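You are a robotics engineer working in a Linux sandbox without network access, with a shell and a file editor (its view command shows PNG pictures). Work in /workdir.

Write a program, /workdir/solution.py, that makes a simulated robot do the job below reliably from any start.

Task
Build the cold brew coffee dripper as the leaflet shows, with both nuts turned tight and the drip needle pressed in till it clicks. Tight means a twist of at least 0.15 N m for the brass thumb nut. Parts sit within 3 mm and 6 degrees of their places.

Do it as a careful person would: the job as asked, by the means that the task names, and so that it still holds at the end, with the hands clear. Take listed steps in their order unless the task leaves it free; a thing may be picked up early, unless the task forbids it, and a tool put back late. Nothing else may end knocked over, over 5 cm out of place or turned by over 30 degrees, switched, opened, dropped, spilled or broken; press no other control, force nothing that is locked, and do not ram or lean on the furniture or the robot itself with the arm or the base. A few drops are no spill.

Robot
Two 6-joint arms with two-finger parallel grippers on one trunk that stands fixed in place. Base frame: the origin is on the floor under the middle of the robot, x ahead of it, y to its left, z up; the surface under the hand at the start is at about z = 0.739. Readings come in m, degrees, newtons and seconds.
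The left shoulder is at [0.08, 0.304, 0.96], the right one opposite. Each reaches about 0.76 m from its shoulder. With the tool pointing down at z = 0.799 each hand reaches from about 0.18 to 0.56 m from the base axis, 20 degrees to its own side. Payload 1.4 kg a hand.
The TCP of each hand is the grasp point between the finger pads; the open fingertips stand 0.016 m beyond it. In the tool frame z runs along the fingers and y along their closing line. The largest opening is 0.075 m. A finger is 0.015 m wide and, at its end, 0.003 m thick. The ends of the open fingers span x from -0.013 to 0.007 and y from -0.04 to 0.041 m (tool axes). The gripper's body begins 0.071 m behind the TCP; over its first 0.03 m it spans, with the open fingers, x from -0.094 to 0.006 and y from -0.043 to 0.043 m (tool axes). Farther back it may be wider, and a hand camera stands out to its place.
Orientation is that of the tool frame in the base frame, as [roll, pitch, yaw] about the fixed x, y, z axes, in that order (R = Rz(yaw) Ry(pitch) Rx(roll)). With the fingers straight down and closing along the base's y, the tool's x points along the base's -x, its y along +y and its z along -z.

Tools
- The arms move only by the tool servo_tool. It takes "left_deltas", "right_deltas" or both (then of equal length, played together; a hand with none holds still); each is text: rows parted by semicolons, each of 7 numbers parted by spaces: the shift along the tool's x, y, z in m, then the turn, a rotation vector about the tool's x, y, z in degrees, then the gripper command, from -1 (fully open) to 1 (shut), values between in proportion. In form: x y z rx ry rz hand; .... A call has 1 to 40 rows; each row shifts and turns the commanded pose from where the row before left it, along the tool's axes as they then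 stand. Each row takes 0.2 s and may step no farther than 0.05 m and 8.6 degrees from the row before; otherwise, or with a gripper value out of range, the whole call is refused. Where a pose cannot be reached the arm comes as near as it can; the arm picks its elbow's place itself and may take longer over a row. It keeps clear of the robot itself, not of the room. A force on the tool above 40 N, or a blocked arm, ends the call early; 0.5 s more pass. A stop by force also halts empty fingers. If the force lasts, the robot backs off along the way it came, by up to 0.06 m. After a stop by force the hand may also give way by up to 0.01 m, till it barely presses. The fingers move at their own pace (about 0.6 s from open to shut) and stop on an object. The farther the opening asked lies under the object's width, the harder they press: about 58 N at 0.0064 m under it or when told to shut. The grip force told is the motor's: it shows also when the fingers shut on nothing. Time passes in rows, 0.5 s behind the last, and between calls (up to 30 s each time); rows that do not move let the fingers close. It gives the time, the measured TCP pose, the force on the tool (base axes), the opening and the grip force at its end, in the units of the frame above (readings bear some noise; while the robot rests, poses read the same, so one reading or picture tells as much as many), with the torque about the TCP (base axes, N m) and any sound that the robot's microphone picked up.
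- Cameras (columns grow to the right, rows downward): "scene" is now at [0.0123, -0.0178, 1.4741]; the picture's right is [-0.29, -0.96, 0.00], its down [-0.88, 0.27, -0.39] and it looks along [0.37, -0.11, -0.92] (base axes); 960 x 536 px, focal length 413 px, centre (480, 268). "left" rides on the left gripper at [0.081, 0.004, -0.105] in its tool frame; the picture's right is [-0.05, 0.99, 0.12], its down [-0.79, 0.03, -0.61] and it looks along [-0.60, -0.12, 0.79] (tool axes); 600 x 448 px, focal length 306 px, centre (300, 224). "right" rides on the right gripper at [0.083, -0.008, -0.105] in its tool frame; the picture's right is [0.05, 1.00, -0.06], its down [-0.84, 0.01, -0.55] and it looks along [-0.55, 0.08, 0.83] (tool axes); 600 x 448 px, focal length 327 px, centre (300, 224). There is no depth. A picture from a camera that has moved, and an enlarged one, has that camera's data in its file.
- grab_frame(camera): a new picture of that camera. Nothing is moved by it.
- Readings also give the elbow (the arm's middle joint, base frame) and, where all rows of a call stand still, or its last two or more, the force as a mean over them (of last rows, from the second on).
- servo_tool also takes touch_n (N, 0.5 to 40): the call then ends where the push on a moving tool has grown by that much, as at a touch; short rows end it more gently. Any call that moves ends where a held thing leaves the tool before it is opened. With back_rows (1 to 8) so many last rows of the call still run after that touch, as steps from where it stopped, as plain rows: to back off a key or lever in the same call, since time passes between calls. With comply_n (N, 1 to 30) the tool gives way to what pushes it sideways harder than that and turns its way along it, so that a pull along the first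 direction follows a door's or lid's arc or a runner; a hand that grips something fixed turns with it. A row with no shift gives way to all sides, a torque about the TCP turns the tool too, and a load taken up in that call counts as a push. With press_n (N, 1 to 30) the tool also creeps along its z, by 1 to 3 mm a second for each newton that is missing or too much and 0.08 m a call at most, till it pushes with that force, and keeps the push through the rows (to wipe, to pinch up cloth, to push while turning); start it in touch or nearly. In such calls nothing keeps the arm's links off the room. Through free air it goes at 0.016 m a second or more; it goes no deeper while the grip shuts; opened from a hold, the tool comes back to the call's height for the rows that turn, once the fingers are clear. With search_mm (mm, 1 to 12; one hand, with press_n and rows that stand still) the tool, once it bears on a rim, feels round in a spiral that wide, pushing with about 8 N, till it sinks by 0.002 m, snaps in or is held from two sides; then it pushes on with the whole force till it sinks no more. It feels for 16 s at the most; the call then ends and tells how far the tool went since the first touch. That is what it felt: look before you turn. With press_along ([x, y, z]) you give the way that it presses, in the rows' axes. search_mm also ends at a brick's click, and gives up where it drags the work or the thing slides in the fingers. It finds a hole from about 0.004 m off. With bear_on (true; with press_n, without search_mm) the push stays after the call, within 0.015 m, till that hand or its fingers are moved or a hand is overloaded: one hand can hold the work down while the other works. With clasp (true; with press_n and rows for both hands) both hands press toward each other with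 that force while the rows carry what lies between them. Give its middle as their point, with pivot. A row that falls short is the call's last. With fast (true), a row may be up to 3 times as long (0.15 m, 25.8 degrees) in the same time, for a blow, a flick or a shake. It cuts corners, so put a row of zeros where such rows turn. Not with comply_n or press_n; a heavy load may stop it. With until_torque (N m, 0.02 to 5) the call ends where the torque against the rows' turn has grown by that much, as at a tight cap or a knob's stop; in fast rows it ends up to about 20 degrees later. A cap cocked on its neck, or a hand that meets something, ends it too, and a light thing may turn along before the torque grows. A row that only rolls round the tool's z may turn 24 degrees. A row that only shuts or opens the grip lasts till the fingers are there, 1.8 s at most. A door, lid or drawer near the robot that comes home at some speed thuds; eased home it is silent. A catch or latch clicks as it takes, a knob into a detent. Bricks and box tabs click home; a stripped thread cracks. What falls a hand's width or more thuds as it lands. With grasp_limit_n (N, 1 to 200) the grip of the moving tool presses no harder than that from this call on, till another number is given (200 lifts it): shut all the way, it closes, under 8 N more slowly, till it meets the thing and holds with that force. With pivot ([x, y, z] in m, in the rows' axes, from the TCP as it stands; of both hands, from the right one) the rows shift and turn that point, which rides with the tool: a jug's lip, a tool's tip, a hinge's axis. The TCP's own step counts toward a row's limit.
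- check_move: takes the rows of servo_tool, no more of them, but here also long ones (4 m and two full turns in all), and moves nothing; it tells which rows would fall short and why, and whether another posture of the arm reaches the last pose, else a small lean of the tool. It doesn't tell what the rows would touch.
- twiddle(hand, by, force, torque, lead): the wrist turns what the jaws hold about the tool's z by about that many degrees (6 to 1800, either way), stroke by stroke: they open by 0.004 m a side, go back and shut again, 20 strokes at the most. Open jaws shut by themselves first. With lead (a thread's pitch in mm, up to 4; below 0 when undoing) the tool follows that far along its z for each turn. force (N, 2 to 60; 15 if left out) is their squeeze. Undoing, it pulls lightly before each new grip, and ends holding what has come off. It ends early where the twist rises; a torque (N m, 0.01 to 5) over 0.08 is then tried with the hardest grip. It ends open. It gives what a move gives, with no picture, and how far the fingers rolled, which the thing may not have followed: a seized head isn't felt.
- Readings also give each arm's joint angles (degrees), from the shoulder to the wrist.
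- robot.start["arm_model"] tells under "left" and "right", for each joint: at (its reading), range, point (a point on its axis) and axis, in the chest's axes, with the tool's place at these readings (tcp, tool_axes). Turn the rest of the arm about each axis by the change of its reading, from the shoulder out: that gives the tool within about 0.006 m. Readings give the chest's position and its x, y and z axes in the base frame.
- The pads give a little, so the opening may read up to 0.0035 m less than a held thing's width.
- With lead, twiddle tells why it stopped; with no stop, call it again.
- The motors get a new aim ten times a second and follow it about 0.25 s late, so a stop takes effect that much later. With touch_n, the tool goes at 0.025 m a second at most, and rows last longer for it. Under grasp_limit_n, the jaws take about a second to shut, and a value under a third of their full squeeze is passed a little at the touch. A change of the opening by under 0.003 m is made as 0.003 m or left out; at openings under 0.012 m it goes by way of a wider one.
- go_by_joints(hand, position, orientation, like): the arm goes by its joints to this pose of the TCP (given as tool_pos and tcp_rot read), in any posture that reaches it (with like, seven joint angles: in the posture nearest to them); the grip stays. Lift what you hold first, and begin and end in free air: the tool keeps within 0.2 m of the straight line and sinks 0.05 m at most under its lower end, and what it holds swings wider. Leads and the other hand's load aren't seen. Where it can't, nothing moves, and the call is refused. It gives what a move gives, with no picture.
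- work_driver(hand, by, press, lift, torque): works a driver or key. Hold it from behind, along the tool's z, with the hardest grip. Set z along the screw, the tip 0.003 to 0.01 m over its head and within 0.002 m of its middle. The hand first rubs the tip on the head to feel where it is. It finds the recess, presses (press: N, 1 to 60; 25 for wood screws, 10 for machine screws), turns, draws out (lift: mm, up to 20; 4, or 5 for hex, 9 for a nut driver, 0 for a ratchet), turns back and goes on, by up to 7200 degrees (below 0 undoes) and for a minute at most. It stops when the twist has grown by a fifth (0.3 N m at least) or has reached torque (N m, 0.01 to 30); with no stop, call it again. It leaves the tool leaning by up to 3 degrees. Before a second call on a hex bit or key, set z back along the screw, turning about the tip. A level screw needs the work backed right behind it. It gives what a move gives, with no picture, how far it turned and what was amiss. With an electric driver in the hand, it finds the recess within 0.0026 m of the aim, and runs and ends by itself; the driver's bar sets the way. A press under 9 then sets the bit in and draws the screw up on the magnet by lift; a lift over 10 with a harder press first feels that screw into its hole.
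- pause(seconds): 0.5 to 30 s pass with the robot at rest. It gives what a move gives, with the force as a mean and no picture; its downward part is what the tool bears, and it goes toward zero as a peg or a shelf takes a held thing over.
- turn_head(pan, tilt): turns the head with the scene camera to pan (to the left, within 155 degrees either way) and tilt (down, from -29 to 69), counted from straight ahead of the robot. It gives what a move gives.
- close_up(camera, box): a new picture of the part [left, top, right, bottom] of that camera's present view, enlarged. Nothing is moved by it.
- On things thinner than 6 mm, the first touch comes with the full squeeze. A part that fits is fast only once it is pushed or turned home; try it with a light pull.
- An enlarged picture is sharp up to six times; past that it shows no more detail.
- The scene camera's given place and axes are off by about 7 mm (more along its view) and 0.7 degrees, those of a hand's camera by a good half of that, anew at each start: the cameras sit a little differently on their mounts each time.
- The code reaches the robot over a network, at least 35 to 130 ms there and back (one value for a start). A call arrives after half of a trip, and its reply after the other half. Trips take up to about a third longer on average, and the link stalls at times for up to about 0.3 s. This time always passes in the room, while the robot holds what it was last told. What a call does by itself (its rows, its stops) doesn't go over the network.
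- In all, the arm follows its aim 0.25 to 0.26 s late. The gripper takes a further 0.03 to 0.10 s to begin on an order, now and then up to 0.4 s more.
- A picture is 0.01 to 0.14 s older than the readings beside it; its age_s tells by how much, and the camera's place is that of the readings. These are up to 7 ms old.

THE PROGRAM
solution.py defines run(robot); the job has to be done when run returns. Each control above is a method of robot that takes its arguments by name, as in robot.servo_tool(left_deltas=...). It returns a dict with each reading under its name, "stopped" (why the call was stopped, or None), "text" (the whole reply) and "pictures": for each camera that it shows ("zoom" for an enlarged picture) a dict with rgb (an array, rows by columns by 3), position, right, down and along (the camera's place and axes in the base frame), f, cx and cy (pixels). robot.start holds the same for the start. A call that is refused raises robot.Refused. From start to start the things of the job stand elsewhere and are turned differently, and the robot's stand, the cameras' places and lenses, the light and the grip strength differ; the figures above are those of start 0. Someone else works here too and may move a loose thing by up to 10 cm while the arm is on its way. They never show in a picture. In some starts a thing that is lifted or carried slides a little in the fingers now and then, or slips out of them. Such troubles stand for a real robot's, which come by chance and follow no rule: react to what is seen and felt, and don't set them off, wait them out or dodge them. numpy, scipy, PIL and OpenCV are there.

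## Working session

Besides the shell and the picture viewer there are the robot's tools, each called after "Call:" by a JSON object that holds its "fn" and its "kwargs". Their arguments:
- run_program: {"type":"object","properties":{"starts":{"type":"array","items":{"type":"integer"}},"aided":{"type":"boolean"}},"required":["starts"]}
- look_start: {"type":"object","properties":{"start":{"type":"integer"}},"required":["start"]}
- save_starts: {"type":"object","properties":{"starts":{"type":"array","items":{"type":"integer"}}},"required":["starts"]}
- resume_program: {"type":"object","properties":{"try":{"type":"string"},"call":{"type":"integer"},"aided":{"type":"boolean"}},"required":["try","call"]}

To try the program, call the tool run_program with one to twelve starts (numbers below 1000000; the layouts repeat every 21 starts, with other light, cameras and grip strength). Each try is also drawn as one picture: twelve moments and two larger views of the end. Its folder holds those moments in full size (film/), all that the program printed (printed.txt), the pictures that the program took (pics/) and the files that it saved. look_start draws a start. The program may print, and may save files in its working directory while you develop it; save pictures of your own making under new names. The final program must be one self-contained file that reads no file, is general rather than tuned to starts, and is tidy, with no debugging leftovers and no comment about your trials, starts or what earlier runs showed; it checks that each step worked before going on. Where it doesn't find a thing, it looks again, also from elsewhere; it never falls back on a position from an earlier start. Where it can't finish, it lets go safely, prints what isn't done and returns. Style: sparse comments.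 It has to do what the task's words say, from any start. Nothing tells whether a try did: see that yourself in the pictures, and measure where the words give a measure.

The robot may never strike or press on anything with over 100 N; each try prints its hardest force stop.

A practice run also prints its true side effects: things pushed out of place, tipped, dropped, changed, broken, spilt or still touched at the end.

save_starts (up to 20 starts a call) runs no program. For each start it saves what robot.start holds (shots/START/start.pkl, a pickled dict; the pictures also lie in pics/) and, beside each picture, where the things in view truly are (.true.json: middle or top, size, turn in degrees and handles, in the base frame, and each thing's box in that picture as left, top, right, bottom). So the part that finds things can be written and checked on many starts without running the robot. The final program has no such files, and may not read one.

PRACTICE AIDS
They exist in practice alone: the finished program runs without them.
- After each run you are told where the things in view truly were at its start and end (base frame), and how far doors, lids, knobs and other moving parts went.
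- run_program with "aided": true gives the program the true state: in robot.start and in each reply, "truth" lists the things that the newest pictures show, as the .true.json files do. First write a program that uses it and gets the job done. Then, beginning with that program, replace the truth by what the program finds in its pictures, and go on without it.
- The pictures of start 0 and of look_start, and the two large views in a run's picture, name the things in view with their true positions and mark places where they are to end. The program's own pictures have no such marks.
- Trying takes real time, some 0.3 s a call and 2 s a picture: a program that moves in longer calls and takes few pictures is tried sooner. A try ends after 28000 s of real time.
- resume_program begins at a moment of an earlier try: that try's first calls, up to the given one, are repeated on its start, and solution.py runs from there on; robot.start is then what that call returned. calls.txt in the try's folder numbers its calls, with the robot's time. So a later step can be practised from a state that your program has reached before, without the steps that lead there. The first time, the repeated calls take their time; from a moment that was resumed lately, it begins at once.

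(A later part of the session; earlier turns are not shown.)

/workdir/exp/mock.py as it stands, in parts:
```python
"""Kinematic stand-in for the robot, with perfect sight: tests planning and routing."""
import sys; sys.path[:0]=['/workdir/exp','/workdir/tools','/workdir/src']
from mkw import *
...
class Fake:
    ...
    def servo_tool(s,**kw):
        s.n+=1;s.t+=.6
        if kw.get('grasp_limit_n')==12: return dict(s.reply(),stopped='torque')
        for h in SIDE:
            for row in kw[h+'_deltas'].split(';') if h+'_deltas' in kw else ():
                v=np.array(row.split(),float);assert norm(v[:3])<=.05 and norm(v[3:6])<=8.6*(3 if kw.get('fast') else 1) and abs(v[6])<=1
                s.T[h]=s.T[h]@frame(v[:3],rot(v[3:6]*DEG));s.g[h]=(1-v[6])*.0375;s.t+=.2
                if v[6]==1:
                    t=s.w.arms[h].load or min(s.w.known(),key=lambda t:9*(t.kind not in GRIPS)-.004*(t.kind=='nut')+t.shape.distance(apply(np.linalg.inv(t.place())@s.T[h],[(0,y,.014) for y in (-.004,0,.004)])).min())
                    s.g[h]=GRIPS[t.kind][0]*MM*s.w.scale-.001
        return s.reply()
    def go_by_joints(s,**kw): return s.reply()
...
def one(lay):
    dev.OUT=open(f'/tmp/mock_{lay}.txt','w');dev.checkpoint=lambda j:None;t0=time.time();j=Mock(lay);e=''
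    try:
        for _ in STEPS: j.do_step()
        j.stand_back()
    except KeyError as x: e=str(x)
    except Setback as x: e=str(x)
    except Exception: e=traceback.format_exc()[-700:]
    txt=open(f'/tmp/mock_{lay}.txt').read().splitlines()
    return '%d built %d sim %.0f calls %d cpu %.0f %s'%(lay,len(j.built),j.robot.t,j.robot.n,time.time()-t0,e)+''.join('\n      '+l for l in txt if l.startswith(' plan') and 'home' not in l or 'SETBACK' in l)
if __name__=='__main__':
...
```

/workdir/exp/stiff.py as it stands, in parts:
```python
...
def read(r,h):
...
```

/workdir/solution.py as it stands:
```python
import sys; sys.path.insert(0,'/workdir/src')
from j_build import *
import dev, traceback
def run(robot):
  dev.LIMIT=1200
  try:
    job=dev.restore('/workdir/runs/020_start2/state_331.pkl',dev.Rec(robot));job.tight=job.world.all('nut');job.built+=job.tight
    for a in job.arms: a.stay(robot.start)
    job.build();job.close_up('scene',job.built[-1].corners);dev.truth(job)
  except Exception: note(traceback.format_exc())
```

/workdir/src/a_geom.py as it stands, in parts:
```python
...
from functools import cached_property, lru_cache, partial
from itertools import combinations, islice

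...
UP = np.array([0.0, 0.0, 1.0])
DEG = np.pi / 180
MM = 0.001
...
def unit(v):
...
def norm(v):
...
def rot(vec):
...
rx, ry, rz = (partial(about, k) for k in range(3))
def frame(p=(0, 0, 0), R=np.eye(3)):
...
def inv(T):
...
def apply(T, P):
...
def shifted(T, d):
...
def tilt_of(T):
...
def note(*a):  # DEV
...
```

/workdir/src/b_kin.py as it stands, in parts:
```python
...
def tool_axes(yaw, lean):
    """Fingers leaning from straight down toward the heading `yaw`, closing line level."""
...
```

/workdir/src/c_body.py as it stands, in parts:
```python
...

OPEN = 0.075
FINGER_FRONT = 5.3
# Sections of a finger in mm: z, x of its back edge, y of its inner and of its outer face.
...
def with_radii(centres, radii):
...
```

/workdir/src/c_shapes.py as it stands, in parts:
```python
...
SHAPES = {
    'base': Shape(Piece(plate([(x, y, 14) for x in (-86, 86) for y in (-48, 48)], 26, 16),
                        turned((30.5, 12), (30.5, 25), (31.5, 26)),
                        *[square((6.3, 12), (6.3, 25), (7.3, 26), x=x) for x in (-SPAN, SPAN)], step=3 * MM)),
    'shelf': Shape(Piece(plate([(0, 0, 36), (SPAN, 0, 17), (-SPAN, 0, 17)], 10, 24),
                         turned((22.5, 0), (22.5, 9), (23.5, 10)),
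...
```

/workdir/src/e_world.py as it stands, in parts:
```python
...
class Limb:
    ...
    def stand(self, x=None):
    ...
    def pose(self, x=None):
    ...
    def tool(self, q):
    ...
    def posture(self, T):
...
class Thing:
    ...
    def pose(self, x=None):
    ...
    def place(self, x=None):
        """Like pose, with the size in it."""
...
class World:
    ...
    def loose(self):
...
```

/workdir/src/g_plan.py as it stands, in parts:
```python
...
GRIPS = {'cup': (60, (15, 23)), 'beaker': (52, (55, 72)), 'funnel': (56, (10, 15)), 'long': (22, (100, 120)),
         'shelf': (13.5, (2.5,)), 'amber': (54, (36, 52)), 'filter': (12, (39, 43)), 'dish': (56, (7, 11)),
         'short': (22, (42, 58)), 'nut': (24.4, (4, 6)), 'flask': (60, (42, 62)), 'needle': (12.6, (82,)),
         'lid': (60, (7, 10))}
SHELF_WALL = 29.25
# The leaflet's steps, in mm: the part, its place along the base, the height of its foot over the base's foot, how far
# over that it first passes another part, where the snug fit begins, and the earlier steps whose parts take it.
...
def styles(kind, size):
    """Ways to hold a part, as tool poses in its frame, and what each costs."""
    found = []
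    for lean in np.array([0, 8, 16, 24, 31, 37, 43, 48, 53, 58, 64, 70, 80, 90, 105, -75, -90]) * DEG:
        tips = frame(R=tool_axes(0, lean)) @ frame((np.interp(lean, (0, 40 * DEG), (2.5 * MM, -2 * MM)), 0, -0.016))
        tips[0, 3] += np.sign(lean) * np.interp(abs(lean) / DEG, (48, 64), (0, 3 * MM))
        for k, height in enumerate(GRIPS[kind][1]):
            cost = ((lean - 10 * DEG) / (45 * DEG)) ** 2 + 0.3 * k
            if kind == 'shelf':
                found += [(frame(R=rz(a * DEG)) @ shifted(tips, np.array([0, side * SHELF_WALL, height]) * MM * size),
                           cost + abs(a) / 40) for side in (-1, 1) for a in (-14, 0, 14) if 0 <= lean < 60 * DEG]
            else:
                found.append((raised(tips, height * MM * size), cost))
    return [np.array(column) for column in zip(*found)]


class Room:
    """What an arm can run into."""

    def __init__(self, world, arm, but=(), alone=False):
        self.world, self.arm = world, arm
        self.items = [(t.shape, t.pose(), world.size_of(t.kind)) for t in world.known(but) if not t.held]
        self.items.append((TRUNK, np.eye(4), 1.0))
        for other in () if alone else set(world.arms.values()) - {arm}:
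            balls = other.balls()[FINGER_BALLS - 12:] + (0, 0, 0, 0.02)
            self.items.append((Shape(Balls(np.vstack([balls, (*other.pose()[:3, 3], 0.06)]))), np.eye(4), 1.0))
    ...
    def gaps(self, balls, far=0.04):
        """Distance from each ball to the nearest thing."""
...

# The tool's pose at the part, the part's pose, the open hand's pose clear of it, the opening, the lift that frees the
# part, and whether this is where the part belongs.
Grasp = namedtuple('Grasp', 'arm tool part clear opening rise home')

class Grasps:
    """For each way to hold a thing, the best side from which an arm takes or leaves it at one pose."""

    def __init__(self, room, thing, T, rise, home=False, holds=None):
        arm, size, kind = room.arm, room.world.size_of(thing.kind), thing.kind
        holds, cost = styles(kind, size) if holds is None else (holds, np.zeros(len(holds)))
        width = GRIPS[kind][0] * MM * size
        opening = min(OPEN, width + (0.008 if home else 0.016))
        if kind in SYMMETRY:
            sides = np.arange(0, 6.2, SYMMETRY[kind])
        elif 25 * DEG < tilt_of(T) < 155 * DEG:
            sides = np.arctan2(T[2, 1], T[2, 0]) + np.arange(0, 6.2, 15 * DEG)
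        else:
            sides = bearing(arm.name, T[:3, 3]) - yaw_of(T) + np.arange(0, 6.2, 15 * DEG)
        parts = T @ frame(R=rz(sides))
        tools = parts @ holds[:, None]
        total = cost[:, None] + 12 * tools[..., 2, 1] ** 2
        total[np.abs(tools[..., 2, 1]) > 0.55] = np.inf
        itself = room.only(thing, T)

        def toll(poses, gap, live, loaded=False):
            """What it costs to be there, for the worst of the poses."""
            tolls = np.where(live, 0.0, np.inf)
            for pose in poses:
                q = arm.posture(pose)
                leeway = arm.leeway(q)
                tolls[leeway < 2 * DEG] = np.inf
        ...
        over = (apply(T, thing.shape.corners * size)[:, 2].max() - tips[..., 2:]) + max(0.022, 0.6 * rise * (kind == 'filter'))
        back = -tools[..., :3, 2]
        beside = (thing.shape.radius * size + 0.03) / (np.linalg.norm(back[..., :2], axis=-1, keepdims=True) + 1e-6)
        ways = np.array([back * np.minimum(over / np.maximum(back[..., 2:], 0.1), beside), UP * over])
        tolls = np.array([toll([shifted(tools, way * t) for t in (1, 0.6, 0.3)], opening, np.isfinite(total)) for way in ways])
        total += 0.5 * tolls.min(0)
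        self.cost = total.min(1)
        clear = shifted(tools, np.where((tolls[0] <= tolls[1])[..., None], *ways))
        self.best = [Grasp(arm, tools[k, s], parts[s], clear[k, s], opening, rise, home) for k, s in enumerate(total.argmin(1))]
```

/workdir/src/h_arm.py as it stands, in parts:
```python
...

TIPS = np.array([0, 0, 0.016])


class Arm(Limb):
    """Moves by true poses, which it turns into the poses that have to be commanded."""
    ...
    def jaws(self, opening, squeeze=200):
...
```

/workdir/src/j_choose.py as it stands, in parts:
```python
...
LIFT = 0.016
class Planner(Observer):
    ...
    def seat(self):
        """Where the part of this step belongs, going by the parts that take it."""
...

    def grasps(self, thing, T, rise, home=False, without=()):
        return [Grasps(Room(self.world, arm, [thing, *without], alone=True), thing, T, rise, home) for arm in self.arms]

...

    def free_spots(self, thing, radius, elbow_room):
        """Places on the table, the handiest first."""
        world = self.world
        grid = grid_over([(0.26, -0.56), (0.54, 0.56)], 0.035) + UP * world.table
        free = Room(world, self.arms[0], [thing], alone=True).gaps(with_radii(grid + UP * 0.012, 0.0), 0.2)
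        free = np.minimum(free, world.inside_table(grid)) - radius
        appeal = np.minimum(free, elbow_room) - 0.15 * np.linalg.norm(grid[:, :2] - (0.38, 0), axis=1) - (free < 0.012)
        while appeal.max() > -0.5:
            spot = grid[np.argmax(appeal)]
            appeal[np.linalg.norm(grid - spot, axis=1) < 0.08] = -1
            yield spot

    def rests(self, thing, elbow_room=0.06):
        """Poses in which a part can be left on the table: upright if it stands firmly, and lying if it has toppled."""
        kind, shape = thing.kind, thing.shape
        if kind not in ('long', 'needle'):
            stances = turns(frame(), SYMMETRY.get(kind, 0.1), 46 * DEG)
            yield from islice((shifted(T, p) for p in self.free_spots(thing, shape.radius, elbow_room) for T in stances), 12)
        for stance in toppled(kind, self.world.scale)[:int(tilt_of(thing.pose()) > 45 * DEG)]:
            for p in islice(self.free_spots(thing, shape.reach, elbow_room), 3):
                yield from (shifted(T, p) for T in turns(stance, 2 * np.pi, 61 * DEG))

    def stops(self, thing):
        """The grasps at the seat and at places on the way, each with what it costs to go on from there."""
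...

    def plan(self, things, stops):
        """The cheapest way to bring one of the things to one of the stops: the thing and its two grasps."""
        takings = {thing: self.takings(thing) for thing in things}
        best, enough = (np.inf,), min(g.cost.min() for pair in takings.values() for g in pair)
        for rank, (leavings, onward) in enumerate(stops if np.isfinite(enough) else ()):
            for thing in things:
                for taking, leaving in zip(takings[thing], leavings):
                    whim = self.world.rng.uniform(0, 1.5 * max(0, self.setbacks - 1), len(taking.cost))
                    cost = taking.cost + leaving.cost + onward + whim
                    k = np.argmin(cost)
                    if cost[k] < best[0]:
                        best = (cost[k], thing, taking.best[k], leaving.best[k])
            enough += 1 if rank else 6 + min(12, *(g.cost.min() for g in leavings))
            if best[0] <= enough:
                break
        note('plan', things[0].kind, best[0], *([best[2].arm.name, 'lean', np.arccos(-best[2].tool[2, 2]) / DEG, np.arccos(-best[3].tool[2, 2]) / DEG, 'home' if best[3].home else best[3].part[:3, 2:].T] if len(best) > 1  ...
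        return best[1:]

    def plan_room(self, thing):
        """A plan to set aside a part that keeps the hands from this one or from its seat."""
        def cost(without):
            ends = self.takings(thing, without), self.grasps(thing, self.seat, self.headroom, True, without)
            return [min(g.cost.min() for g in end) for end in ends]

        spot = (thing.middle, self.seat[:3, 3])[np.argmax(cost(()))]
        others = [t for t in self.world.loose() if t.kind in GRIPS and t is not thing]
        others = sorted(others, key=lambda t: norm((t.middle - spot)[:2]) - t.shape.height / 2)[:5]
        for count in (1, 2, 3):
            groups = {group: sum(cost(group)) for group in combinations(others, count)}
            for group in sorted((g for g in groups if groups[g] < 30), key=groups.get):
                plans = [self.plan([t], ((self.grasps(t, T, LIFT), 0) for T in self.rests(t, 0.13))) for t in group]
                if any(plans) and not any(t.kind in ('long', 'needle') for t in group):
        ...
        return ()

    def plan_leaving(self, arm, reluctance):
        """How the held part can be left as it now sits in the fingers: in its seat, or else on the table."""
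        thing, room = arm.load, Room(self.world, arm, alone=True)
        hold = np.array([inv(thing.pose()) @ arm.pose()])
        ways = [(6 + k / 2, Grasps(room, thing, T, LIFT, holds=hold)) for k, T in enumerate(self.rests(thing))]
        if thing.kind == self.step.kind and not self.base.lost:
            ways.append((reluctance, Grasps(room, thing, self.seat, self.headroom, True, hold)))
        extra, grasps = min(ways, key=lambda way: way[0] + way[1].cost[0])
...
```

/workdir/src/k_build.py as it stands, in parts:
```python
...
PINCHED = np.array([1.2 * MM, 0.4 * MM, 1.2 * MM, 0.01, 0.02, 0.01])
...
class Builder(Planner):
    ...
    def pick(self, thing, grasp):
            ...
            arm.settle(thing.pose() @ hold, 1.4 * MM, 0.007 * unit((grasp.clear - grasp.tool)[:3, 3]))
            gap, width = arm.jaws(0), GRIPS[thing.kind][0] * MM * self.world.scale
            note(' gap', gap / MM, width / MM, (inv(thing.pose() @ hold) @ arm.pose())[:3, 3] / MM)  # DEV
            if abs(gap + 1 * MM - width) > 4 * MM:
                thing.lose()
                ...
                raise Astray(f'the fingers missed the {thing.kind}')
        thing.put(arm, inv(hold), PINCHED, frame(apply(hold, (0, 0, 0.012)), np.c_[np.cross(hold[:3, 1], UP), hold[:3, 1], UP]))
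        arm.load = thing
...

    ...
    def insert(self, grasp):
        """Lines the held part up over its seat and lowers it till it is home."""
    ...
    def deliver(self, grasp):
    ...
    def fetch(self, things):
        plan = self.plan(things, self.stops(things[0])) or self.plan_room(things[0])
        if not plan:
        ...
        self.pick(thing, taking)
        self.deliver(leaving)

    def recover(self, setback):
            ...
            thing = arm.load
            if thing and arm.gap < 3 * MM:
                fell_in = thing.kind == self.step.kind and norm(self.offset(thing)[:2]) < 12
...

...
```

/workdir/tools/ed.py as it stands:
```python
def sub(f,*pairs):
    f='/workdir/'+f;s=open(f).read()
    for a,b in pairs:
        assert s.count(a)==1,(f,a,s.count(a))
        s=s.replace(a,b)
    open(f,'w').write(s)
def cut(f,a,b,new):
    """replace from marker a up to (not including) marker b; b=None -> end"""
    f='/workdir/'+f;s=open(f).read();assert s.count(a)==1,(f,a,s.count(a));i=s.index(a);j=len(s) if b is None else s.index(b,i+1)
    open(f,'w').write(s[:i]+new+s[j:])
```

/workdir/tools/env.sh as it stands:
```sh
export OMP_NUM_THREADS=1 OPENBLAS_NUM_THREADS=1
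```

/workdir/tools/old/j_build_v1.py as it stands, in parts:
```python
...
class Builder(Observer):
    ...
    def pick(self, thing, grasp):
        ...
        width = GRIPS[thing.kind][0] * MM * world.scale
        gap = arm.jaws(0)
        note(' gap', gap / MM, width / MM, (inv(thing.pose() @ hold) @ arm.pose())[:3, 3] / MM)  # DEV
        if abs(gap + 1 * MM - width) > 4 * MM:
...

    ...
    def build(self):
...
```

View /workdir/pics/det_121.png

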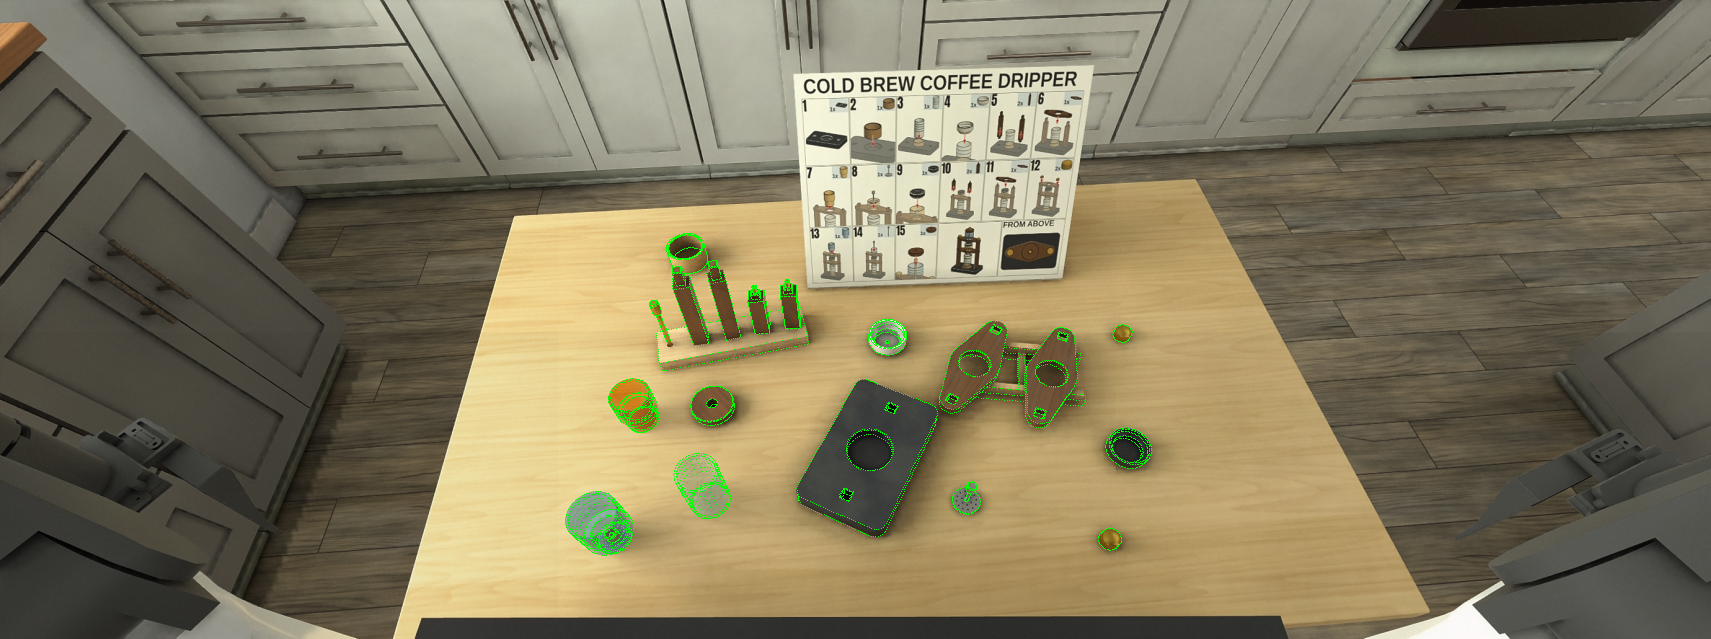

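```bash
cd /workdir && . tools/env.sh && python - <<'EOF'
import sys; sys.path.insert(0,'/workdir/tools')
from ed import *
sub('src/a_geom.py',("from itertools import combinations, islice","from itertools import combinations, islice, product"))
sub('src/g_plan.py',
("SHELF_WALL = 29.25\n","SHELF_WALL, RIM = 29.25, 3.5 * MM\nHOLLOW = ('cup', 'beaker', 'funnel', 'amber', 'dish', 'flask')\n"),
('''class Room:
''','''def rim_pinches(kind, size):
    """Tool poses in a hollow part's frame that have its rim between the fingers, most of them aslant."""
    shape = SHAPES[kind]
    return np.array([frame((0, side * (shape.radius * size - 1.5 * MM), shape.height * size - 8 * MM),
                           rx(-side * slant * DEG) @ tool_axes(0, lean * DEG)) @ frame(-PADS)
                     for side, lean, slant in product((-1, 1), (-20, 0, 20, 40), (0, 14, 24, 32, 38, 44, 50, 56))])


def squared(hold):
    """The hold that comes of a slanted pinch once the part has tipped flat against the pads."""
    middle, closing = apply(hold, PADS), hold[:3, 1]
    return frame(middle, rot(unit(np.cross(UP, closing)) * np.arcsin(closing[2]))) @ shifted(hold, -middle)


class Room:
'''),
("""# The tool's pose at the part, the part's pose, the open hand's pose clear of it, the opening, the lift that frees the
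# part, and whether this is where the part belongs.
Grasp = namedtuple('Grasp', 'arm tool part clear opening rise home')""",
"""# The tool's pose at the part, the part's pose, the open hand's pose clear of it, the width that is held, the opening,
# the lift that frees the part, and whether this is where the part belongs.
Grasp = namedtuple('Grasp', 'arm tool part clear width opening rise home')"""),
("home=False, holds=None):","home=False, holds=None, width=None):"),
("        width = GRIPS[kind][0] * MM * size\n","        width = width or GRIPS[kind][0] * MM * size\n"),
("(0.008 if home else 0.016))","(0.008 if home else 0.016) + 0.014 * np.abs(holds[:, 2, 1]).max())"),
("        total[np.abs(tools[..., 2, 1]) > 0.55] = np.inf\n","        total[np.abs(tools[..., 2, 1] - holds[:, None, 2, 1]) > 0.55] = np.inf\n"),
("clear[k, s], opening, rise, home) for k, s in enumerate(total.argmin(1))]","clear[k, s], width, opening, rise, home)\n                     for k, s in enumerate(total.argmin(1))]"))
sub('src/h_arm.py',("TIPS = np.array([0, 0, 0.016])\n\n\n",""))
sub('src/c_body.py',("OPEN = 0.075\n","OPEN, EMPTY = 0.075, 0.5 * MM\nTIPS, PADS = np.array([0, 0, 0.016]), np.array([-0.003, 0, 0.008])\n"))
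sub('src/j_choose.py',
('''    def plan_room(self, thing):''','''    def plan_pinch(self, thing):
        """A plan to take a hollow part by its rim, which reaches farther than a grasp across it."""
        size, best = self.world.scale, (np.inf,)
        for arm in self.arms if thing.kind in HOLLOW else ():
            room, holds = Room(self.world, arm, [thing], alone=True), rim_pinches(thing.kind, size)
            grasps = Grasps(room, thing, thing.pose(), LIFT, holds=holds, width=RIM)
            for cost, grasp, hold in zip(grasps.cost, grasps.best, holds):
                tipped = with_radii(apply(grasp.tool @ inv(squared(hold)), thing.shape.skin * size), 3 * MM)
                if cost < best[0] and room.gaps(tipped).min() > 0:
                    best = (cost, thing, grasp, None)
        note('plan pinch', best[0], *([(best[2].arm.posture(best[2].tool) / DEG).round(), 'slant', np.arcsin(best[2].tool[2, 1]) / DEG] if len(best) > 1 else []))  # DEV
        return best[1:]

    def plan_room(self, thing):'''),
("""        hold = np.array([inv(thing.pose()) @ arm.pose()])
        ways = [(6 + k / 2, Grasps(room, thing, T, LIFT, holds=hold)) for k, T in enumerate(self.rests(thing))]""",
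"""        as_held = partial(Grasps, room, thing, holds=np.array([inv(thing.pose()) @ arm.pose()]), width=arm.gap + MM)
        ways = [(6 + k / 2, as_held(T, LIFT)) for k, T in enumerate(self.rests(thing))]"""),
("Grasps(room, thing, self.seat, self.headroom, True, hold)","as_held(self.seat, self.headroom, True)"),
("[:int(tilt_of(thing.pose()) > 45 * DEG)]","[:int(tilt_of(thing.pose()) > 60 * DEG)]"))
sub('src/k_build.py',
("""            gap, width = arm.jaws(0), GRIPS[thing.kind][0] * MM * self.world.scale
            note(' gap', gap / MM, width / MM,""","""            gap = arm.jaws(0)
            note(' gap', gap / MM, grasp.width / MM,"""),
("if abs(gap + 1 * MM - width) > 4 * MM:","if abs(gap + MM - grasp.width) > 4 * MM or gap < EMPTY:"),
("        thing.put(arm, inv(hold), PINCHED,","        hold = squared(hold)\n        thing.put(arm, inv(hold), PINCHED,"),
("self.plan(things, self.stops(things[0])) or self.plan_room(things[0])","self.plan(things, self.stops(things[0])) or self.plan_pinch(things[0]) or self.plan_room(things[0])"),
("        self.deliver(leaving)\n","        self.deliver(leaving or self.plan_leaving(taking.arm, 100))\n"),
("arm.gap < 3 * MM","arm.gap < EMPTY"))
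sub('exp/mock.py',("s.g[h]=GRIPS[t.kind][0]*MM*s.w.scale-.001","s.g[h]=GRIPS[t.kind][0]*MM*s.w.scale-.001\n                    if t.kind in HOLLOW and norm(apply(inv(t.pose())@s.w.arms[h].stand()@s.T[h],PADS)[:2])>.017: s.g[h]=.003"),
("np.linalg.inv(t.place())@s.T[h]","np.linalg.inv(t.place())@s.w.arms[h].stand()@s.T[h]"),
("or 'SETBACK' in l","or 'SETBACK' in l or l.startswith(' plan') and float(l.split()[2])>9"))
EOF
for dx in 0 -30 25; do echo DX $dx; DX=$dx timeout 250 python exp/mock.py 12 16 13 14 1 10 2>&1 | tail -40; done
```

```text
DX 0
12 built 17 sim 755 calls 343 cpu 16 
       plan amber inf
       plan pinch 7.01 [3. 76. 44. 11. 19. 66.] slant -38
16 built 17 sim 809 calls 362 cpu 21 
       plan cup inf
       plan pinch 6.15 [-1. 84. 32. 20. -22. -64.] slant 32
13 built 17 sim 755 calls 343 cpu 14 
14 built 17 sim 760 calls 337 cpu 22 
1 built 17 sim 809 calls 370 cpu 22 
       plan funnel inf
       plan pinch inf
       plan short 7.49 left lean 58 58 [[0. 0. 1. ]
10 built 17 sim 842 calls 384 cpu 25 
       plan filter 8.08 right lean 53 53 [[0. 0. 1. ]
       plan nut 6.04 right lean 37 37 [[0. 0. 1. ]
       plan lid 9.91 right lean 48 48 [[0. 0. 1. ]
DX -30
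       plan pinch 9.66 [4. 86. 26. 14. 17. 68.] slant -44
16 built 17 sim 799 calls 361 cpu 19 
       plan cup inf
       plan pinch 12.1 [0. 88. 29. 15. -22. -91.] slant 50
13 built 17 sim 800 calls 360 cpu 18 
       plan flask inf
       plan pinch 10 [1. 86. 23. 17. -17. -68.] slant 44
14 built 1 sim 46 calls 22 cpu 3 there is no way to put the beaker down
       plan beaker inf
       plan pinch 10.1 [9. 83. 28. 23. 1. 110.] slant -44
       SETBACK Setback('there is no way to put the beaker down')
       SETBACK Setback('there is no way to put the beaker down')
       SETBACK Setback('there is no way to put the beaker down')
       SETBACK Setback('there is no way to put the beaker down')
       SETBACK Setback('there is no way to put the beaker down')
       SETBACK Setback('there is no way to put the beaker down')
       SETBACK Setback('there is no way to put the beaker down')
       SETBACK Setback('there is no way to put the beaker down')
       SETBACK Setback('there is no way to put the beaker down')
       SETBACK Setback('there is no way to put the beaker down')
       SETBACK Setback('there is no way to put the beaker down')
       SETBACK Setback('there is no way to put the beaker down')
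       SETBACK Setback('there is no way to put the beaker down')
       SETBACK Setback('there is no way to put the beaker down')
       SETBACK Setback('there is no way to put the beaker down')
       SETBACK Setback('there is no way to put the beaker down')
1 built 17 sim 819 calls 378 cpu 26 
       plan funnel inf
       plan pinch inf
       plan short 7.61 left lean 58 58 [[0. 0. 1. ]
10 built 7 sim 217 calls 113 cpu 15 'too many setbacks'
       plan filter inf
       plan pinch inf
       SETBACK Setback('the filter is out of reach')
       plan filter inf
       plan pinch inf
       SETBACK Setback('the filter is out of reach')
       plan filter inf
       plan pinch inf
       SETBACK Setback('the filter is out of reach')
DX 25
12 built 17 sim 755 calls 343 cpu 22 
       plan amber inf
       plan pinch 6.17 [6. 71. 48. 21. 9. 77.] slant -38
16 built 17 sim 751 calls 340 cpu 17 
13 built 17 sim 749 calls 339 cpu 14 
14 built 17 sim 748 calls 332 cpu 20 
1 built 17 sim 792 calls 363 cpu 22 
       plan funnel inf
       plan pinch inf
       plan short 7.39 left lean 58 58 [[0. 0. 1. ]
10 built 17 sim 835 calls 382 cpu 24 
       plan filter 7.02 right lean 48 48 [[0. 0. 1. ]
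       plan nut 5.54 right lean 37 37 [[0. 0. 1. ]
       plan lid 6.89 right lean 43 43 [[0. 0. 1. ]
```

```bash
cd /workdir && . tools/env.sh && DX=-30 timeout 200 python exp/why.py 10 filter long cup beaker funnel amber; grep -h -i "footing\|stand" runs/0{19,20,21}*/say.txt | head; grep -n "plan_pinch" -A14 src/j_choose.py | head -30
```

```text
right 58 0 0 leeway 1.1 [11. 89. 18. 16.  1.  0.] gap 13.5 ball 150/151 base table 11.3 ball 138
right 58 1 0 leeway 1.0 [11. 89. 18. 17.  1.  0.] gap 14.2 ball 150/151 base table 15.0 ball 138
right 64 1 0 leeway 9.2 [11. 79. 43. -4.  1.  0.] gap 11.6 ball 138/151 nut table -1.8 ball 138
right 64 1 5 leeway 8.9 [10. 79. 42. -4.  6.  3.] gap 21.3 ball 138/151 nut table -1.8 ball 138
right 64 1 15 leeway 6.8 [ 7. 82. 35.  1. 17.  8.] gap 25.7 ball 150/151 base table -1.8 ball 138
right 64 1 -20 leeway 4.9 [ 15.  85.  30.   5. -21. -11.] gap 14.2 ball 138/151 shelf table -1.8 ball 138
right 64 1 -15 leeway 7.1 [ 14.  82.  36.   0. -16.  -8.] gap 11.1 ball 138/151 nut table -1.8 ball 138
right 64 1 -5 leeway 9.0 [12. 79. 42. -4. -5. -3.] gap 5.7 ball 138/151 nut table -1.8 ball 138
108 129
103:    def plan_pinch(self, thing):
104-        """A plan to take a hollow part by its rim, which reaches farther than a grasp across it."""
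105-        size, best = self.world.scale, (np.inf,)
106-        for arm in self.arms if thing.kind in HOLLOW else ():
107-            room, holds = Room(self.world, arm, [thing], alone=True), rim_pinches(thing.kind, size)
108-            grasps = Grasps(room, thing, thing.pose(), LIFT, holds=holds, width=RIM)
109-            for cost, grasp, hold in zip(grasps.cost, grasps.best, holds):
110-                tipped = with_radii(apply(grasp.tool @ inv(squared(hold)), thing.shape.skin * size), 3 * MM)
111-                if cost < best[0] and room.gaps(tipped).min() > 0:
112-                    best = (cost, thing, grasp, None)
113-        note('plan pinch', best[0], *([(best[2].arm.posture(best[2].tool) / DEG).round(), 'slant', np.arcsin(best[2].tool[2, 1]) / DEG] if len(best) > 1 else []))  # DEV
114-        return best[1:]
115-
116-    def plan_room(self, thing):
117-        """A plan to set aside a part that keeps the hands from this one or from its seat."""
```

View /workdir/pics/det_115.png

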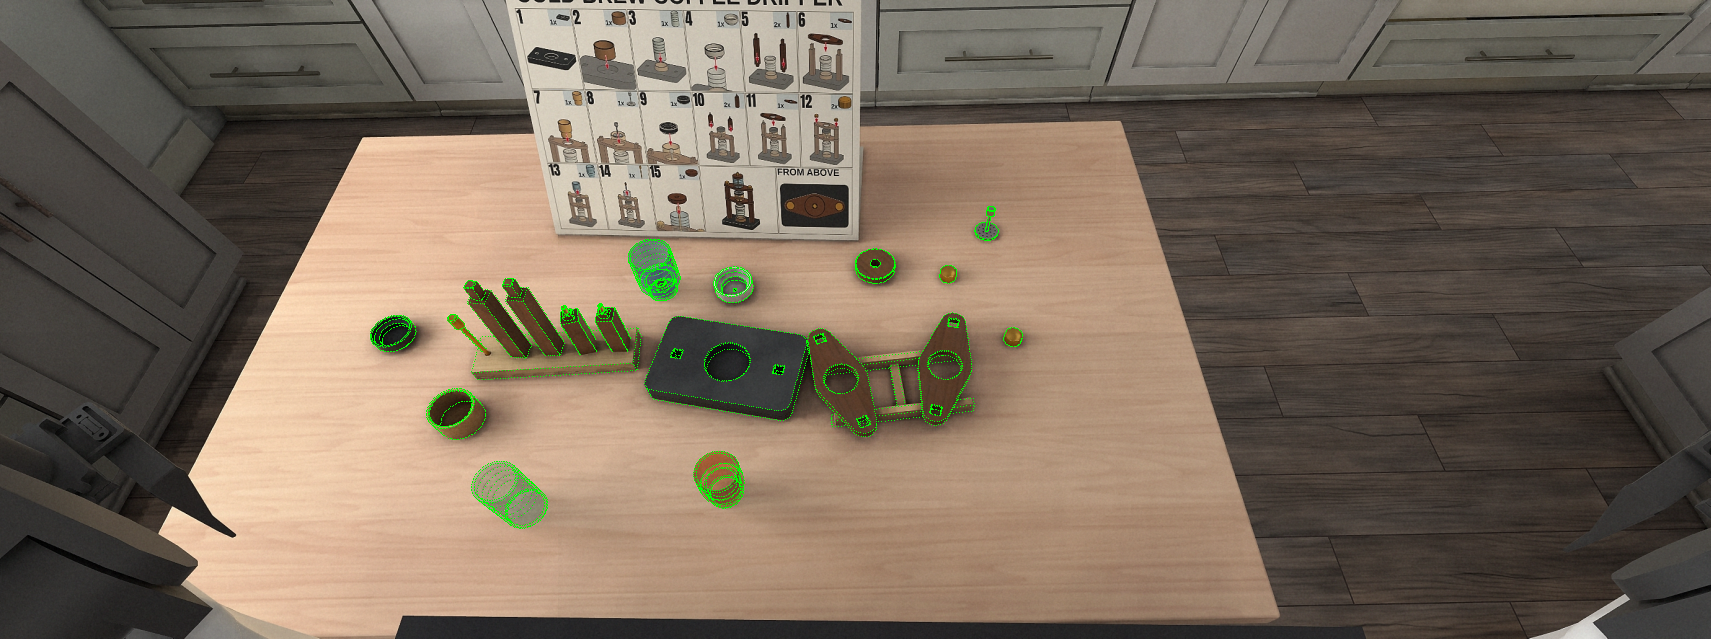

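```bash
cd /workdir && . tools/env.sh && python - <<'EOF'
import sys; sys.path.insert(0,'/workdir/tools')
from ed import *
sub('src/g_plan.py',("[0, 8, 16, 24, 31, 37, 43, 48, 53, 58, 64, 70, 80, 90, 105, -75, -90]","[0, 8, 16, 24, 31, 37, 43, 48, 52, 55, 58, 61, 65, 70, 80, 90, 105, -75, -90]"))
cut('src/j_choose.py',"    def grasps(self","    def free_spots",'''    def grasps(self, thing, T, rise, home=False, without=(), **how):
        return [Grasps(Room(self.world, arm, [thing, *without], alone=True), thing, T, rise, home, **how) for arm in self.arms]

    def takings(self, thing, **how):
        rise = self.headroom if thing.parent else {'long': 0.024, 'needle': 0.026}.get(thing.kind, LIFT)
        return self.grasps(thing, thing.pose(), rise, **how)

''')
cut('src/j_choose.py',"    def plan(self","    def plan_leaving",'''    def plan(self, takings, stops):
        """The cheapest way to bring one of the things to one of the stops: the thing and its two grasps."""
        best, enough = (np.inf,), min(g.cost.min() for pair in takings.values() for g in pair)
        for rank, (leavings, onward) in enumerate(stops if np.isfinite(enough) else ()):
            for thing in takings:
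                for taking, leaving in zip(takings[thing], leavings):
                    whim = self.world.rng.uniform(0, 1.5 * max(0, self.setbacks - 1), len(taking.cost))
                    cost = taking.cost + leaving.cost + onward + whim
                    k = np.argmin(cost)
                    if cost[k] < best[0]:
                        best = (cost[k], thing, taking.best[k], leaving.best[k])
            enough += 1 if rank else 6 + min(12, *(g.cost.min() for g in leavings))
            if best[0] <= enough:
                break
        note('plan', list(takings)[0].kind, best[0], *([best[2].arm.name, (best[2].arm.posture(best[2].tool) / DEG).round(), 'lean', np.arccos(-best[2].tool[2, 2]) / DEG, np.arccos(-best[3].tool[2, 2]) / DEG, 'home' if best[3].home else best[3].part[:3, 2:].T.ravel()] if len(best) > 1 else []))  # DEV
        return best[1:]

    def plan_pinch(self, thing):
        """A plan to bring a hollow part nearer by its rim, which reaches farther than a grasp across it."""
        if thing.kind not in HOLLOW:
            return ()
        pinches, room = rim_pinches(thing.kind, self.world.scale), Room(self.world, self.arms[0], [thing], alone=True)
        takings, holds = self.takings(thing, holds=pinches, width=RIM), np.array([squared(T) for T in pinches])
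        for taking, (k, hold) in product(takings, enumerate(holds)):
            tipped = apply(taking.best[k].tool @ inv(hold), thing.shape.skin * self.world.scale)
            taking.cost[k] += 0 if room.gaps(with_radii(tipped, 3 * MM)).min() > 0 else np.inf
        return self.plan({thing: takings}, ((self.grasps(thing, T, LIFT, holds=holds, width=RIM), 0) for T in self.rests(thing)))

    def plan_room(self, thing):
        """A plan to set aside a part that keeps the hands from this one or from its seat."""
        def cost(without):
            ends = self.takings(thing, without=without), self.grasps(thing, self.seat, self.headroom, True, without)
            return [min(g.cost.min() for g in end) for end in ends]

        spot = (thing.middle, self.seat[:3, 3])[np.argmax(cost(()))]
        others = [t for t in self.world.loose() if t.kind not in (*FITTINGS, 'long', 'needle') and t is not thing]
        others = sorted(others, key=lambda t: norm((t.middle - spot)[:2]) - t.shape.height / 2)[:5]
        for count in (1, 2, 3):
            groups = {group: sum(cost(group)) for group in combinations(others, count)}
            for other in dict.fromkeys(t for group in sorted(groups, key=groups.get) if groups[group] < 30 for t in group):
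                plan = self.plan({other: self.takings(other)}, ((self.grasps(other, T, LIFT), 0) for T in self.rests(other, 0.13)))
                if plan:
                    return plan
        return ()

''')
sub('src/k_build.py',
("        plan = self.plan(things, self.stops(things[0])) or self.plan_pinch(things[0]) or self.plan_room(things[0])",
"        plan = self.plan({t: self.takings(t) for t in things}, self.stops(things[0]))\n        plan = plan or self.plan_pinch(things[0]) or self.plan_room(things[0])"),
("leaving or self.plan_leaving(taking.arm, 100)","leaving"))
sub('exp/mock.py',("for l in txt if l","for l in dict.fromkeys(txt) if l"))
EOF
for dx in -30 ; do echo DX $dx; DX=$dx timeout 550 python exp/mock.py 2>&1 | tail -70; done
```

```text
DX -30
0 built 17 sim 741 calls 333 cpu 17 
1 built 17 sim 814 calls 375 cpu 29 
       plan funnel inf
       plan short 7.48 left [-5. 45. 94. -11. 19. 14.] lean 55 55 [0. 0. 1. 0.3 -0.07 0.74]
2 built 17 sim 772 calls 348 cpu 17 
3 built 17 sim 762 calls 353 cpu 26 
       plan lid 4.79 right [6. 59. 69. 29. 0. 0.] lean 24 24 [0. 0. 1. 0.3 0. 0.74]
4 built 17 sim 785 calls 359 cpu 38 
       plan nut 7.45 right [-14. 64. 58. 36. 6. 14.] lean 24 24 [0. 0. 1. 0.4 0.07 0.75]
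5 built 17 sim 761 calls 350 cpu 17 
6 built 17 sim 826 calls 395 cpu 25 
       plan funnel inf
       plan funnel 2.7 left [-57. 30. 120. 13. -9. -23.] lean 20 20 [0. 0. 1. 0.4 0.25 0.75]
       plan filter 7.14 right [18. 56. 67. 27. 1. 1.] lean 31 31 [0. 0. 1. 0.37 0. 0.75]
7 built 17 sim 787 calls 366 cpu 17 
       plan shelf 9.52 right [10. 64. 57. 61. 0. 32.] lean 0 0 [0. 0. 1. 0.3 -0.17 0.74]
8 built 17 sim 766 calls 358 cpu 20 
       plan nut 4.09 right [-3. 58. 70. 45. -0. -0.] lean 8 8 [0. 0. 1. 0.26 0.04 0.74]
9 built 17 sim 766 calls 362 cpu 14 
10 built 16 sim 766 calls 355 cpu 24 'too many setbacks'
       plan filter 15.2 right [11. 82. 35. 4. 1. 0.] lean 61 61 [0. 0. 1. 0.33 0. 0.75]
       plan shelf 9.62 left [-50. 67. 59. 15. 36. 37.] lean 52 52 home
       plan nut 6.87 right [17. 75. 43. 20. 1. 0.] lean 43 43 [0. 0. 1. 0.33 0. 0.75]
       plan lid inf
       SETBACK Setback('the lid is out of reach')
11 built 17 sim 761 calls 349 cpu 24 
       plan filter 8.92 right [-7. 78. 40. 8. -0. -0.] lean 55 55 [0. 0. 1. 0.44 0.11 0.73]
12 built 17 sim 760 calls 345 cpu 18 
       plan amber inf
       plan amber 11.5 left [4. 86. 26. 14. 17. 68.] lean 56.6 40 [0. 0. 1. 0.3 -0.03 0.74]
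13 built 17 sim 805 calls 362 cpu 20 
       plan flask inf
       plan flask 10.4 left [1. 86. 23. 17. -17. -68.] lean 56.6 40 [0. 0. 1. 0.37 -0.14 0.74]
14 built 17 sim 795 calls 354 cpu 23 
       plan beaker inf
       plan beaker 10.7 left [9. 79. 35. 15. 7. 79.] lean 52.8 20 [0. 0. 1. 0.4 -0.03 0.74]
15 built 17 sim 744 calls 342 cpu 15 
16 built 17 sim 800 calls 361 cpu 21 
       plan cup inf
       plan cup 12.6 left [0. 88. 29. 15. -22. -91.] lean 52.8 20 [0. 0. 1. 0.26 0.11 0.73]
17 built 17 sim 800 calls 383 cpu 21 
       plan filter 6.21 right [15. 63. 62. 14. 1. 0.] lean 43 43 [0. 0. 1. 0.37 -0.03 0.74]
18 built 17 sim 750 calls 365 cpu 21 
       plan lid 5.95 right [-6. 61. 66. 30. -0. -0.] lean 24 24 [0. 0. 1. 0.37 0. 0.74]
19 built 13 sim 507 calls 244 cpu 27 'too many setbacks'
       plan nut inf
       SETBACK Setback('the nut is out of reach')
20 built 17 sim 826 calls 378 cpu 17 
       plan shelf 10.6 right [4. 63. 60. 59. 0. -42.] lean 0 0 [0. 0. 1. 0.37 0.04 0.74]
```

```bash
cd /workdir && cat > exp/main.py <<'EOF'
import sys; sys.path.insert(0,'/workdir/src')
import k_build, dev, traceback
dev.LIMIT=5400
def run(robot):
    try: k_build.run(robot)
    except dev.Done: pass
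    except Exception: dev.note(traceback.format_exc());print(traceback.format_exc()[-600:])
EOF
cat > tools/build.py <<'EOF'
"""src/*.py -> one file without the DEV lines"""
import glob,re,sys
out=['"""Builds the cold brew coffee dripper: finds its parts by their edges in the pictures and fits them in the leaflet\'s order."""\n']
for f in sorted(glob.glob('/workdir/src/?_*.py')):
    L=[l for l in open(f).read().splitlines() if not l.endswith('# DEV') and not re.match(r'from [a-z]_\w+ import \*',l)]
    out.append('\n'.join(L).strip('\n')+'\n\n')
s='\n'.join(out).rstrip()+'\n'
compile(s,'solution.py','exec');open(sys.argv[1] if len(sys.argv)>1 else '/workdir/solution.py','w').write(s);print(len(s.splitlines()),'lines')
EOF
python tools/build.py /tmp/sol.py && python -c "
import sys; sys.path.insert(0,'/tmp'); import sol"; python -m pyflakes /tmp/sol.py 2>&1 | head; cp exp/main.py solution.py
```

```text
2359 lines
python3.13: No module named pyflakes
Traceback (most recent call last):
  File "<string>", line 2, in <module>
    import sys; sys.path.insert(0,'/tmp'); import sol
                                           ^^^^^^^^^^
  File "/tmp/sol.py", line 202, in <module>
    FINGERS = {side: finger_shape(side) for side in (-1, 1)}
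                     ~~~~~~~~~~~~^^^^^^
  File "/tmp/sol.py", line 190, in finger_shape
    return Shape(*[Solid(section(*FINGER[a]) + section(*FINGER[b])) for a, b in ((0, 2), (2, 4), (4, 5), (5, 6))])
           ^^^^^
NameError: name 'Shape' is not defined
```

Call:
{"fn": "run_program", "kwargs": {"starts": [12,16], "aided": true}}

```text
start 12: the program ran to its end; ended at 1035 s after 633 calls; force stops 0; side effects: none; picture: runs/029_start12/film.png
truly, at the start (base frame, m): dripper base middle [0.305, 0.124, 0.751], turned -169.0 degrees; long post middle [0.605, 0.34, 0.823], turned -14.0 degrees; short post middle [0.6, 0.294, 0.803], turned -175.0 degrees; long post middle [0.609, 0.386, 0.823], turned 90.0 degrees; short post middle [0.595, 0.247, 0.803], turned 74.0 degrees; dripper shelf middle [0.442, -0.051, 0.758], turned -40.0 degrees; dripper shelf middle [0.439, -0.148, 0.758], turned -41.0 degrees; cork cup middle [0.482, 0.298, 0.754], turned 90.0 degrees; coffee beaker middle [0.522, 0.135, 0.781], turned 47.0 degrees; beaker funnel middle [0.398, 0.414, 0.75], turned 151.0 degrees; amber grounds glass middle [0.781, 0.349, 0.77], turned 148.0 degrees; steel filter middle [0.397, 0.293, 0.763], turned 22.0 degrees; shower dish middle [0.596, 0.556, 0.747], turned -139.0 degrees; blue water flask middle [0.309, -0.314, 0.777], turned -28.0 degrees; flask lid middle [0.559, -0.297, 0.746], turned 169.0 degrees; brass thumb nut middle [0.496, -0.245, 0.746], turned -70.0 degrees
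truly, at the end (base frame, m): dripper base middle [0.305, 0.124, 0.751], turned -169.0 degrees; long post middle [0.377, 0.138, 0.83], turned -81.0 degrees; long post middle [0.234, 0.11, 0.83], turned 9.0 degrees; short post middle [0.234, 0.11, 0.941], turned 7.0 degrees; dripper shelf middle [0.305, 0.124, 0.89], turned 11.0 degrees; dripper shelf middle [0.305, 0.124, 0.971], turned 11.0 degrees; cork cup middle [0.305, 0.124, 0.766], turned 54.0 degrees; coffee beaker middle [0.304, 0.124, 0.797], turned 31.0 degrees; beaker funnel middle [0.304, 0.124, 0.844], turned 96.0 degrees; amber grounds glass middle [0.305, 0.123, 0.899], turned -29.0 degrees; steel filter middle [0.304, 0.123, 0.896], turned -19.0 degrees; shower dish middle [0.305, 0.122, 0.934], turned 157.0 degrees; blue water flask middle [0.306, 0.124, 0.993], turned -11.0 degrees; flask lid middle [0.306, 0.124, 1.034], turned -132.0 degrees; brass thumb nut middle [0.234, 0.11, 0.984], turned -84.0 degrees; brass thumb nut middle [0.377, 0.138, 0.984], turned -132.0 degrees
The dripper is built.

start 16: the program ran to its end; ended at 1113 s after 661 calls; force stops 0; side effects: none; picture: runs/029_start16/film.png
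truly, at the start (base frame, m): dripper base middle [0.405, -0.024, 0.748], turned 155.0 degrees; long post middle [0.609, 0.183, 0.82], turned -73.0 degrees; short post middle [0.62, 0.137, 0.8], turned 92.0 degrees; long post middle [0.598, 0.229, 0.82], turned 98.0 degrees; short post middle [0.63, 0.092, 0.8], turned 2.0 degrees; dripper shelf middle [0.548, -0.179, 0.757], turned -32.0 degrees; dripper shelf middle [0.529, -0.289, 0.757], turned 158.0 degrees; cork cup middle [0.781, 0.274, 0.751], turned 63.0 degrees; coffee beaker middle [0.342, 0.188, 0.778], turned 29.0 degrees; beaker funnel middle [0.605, -0.054, 0.747], turned -137.0 degrees; amber grounds glass middle [0.468, 0.299, 0.767], turned -154.0 degrees; steel filter middle [0.34, -0.151, 0.76], turned 123.0 degrees; shower dish middle [0.415, -0.38, 0.744], turned -81.0 degrees; blue water flask middle [0.291, 0.306, 0.774], turned 162.0 degrees; flask lid middle [0.486, 0.2, 0.743], turned -138.0 degrees; brass thumb nut middle [0.619, -0.42, 0.743], turned -142.0 degrees
truly, at the end (base frame, m): dripper base middle [0.405, -0.024, 0.748], turned 155.0 degrees; long post middle [0.331, 0.003, 0.828], turned -115.0 degrees; short post middle [0.451, -0.072, 0.94], turned 65.0 degrees; long post middle [0.463, -0.06, 0.829], turned 65.0 degrees; short post middle [0.319, -0.008, 0.94], turned -25.0 degrees; dripper shelf middle [0.382, -0.046, 0.971], turned -27.0 degrees; dripper shelf middle [0.389, -0.032, 0.889], turned 154.0 degrees; cork cup middle [0.405, -0.024, 0.763], turned -104.0 degrees; coffee beaker middle [0.405, -0.023, 0.794], turned 7.0 degrees; beaker funnel middle [0.406, -0.022, 0.841], turned -122.0 degrees; amber grounds glass middle [0.389, -0.033, 0.898], turned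 162.0 degrees; shower dish middle [0.387, -0.037, 0.933], turned -29.0 degrees; blue water flask middle [0.291, 0.306, 0.774], turned 162.0 degrees; flask lid middle [0.486, 0.2, 0.743], turned -138.0 degrees; brass thumb nut middle [0.446, -0.081, 0.985], turned 118.0 degrees; brass thumb nut middle [0.406, 0.139, 0.743], turned -23.0 degrees
Stopped, as the dripper isn't where it was. Not done: nut, nut, flask, needle, lid
```

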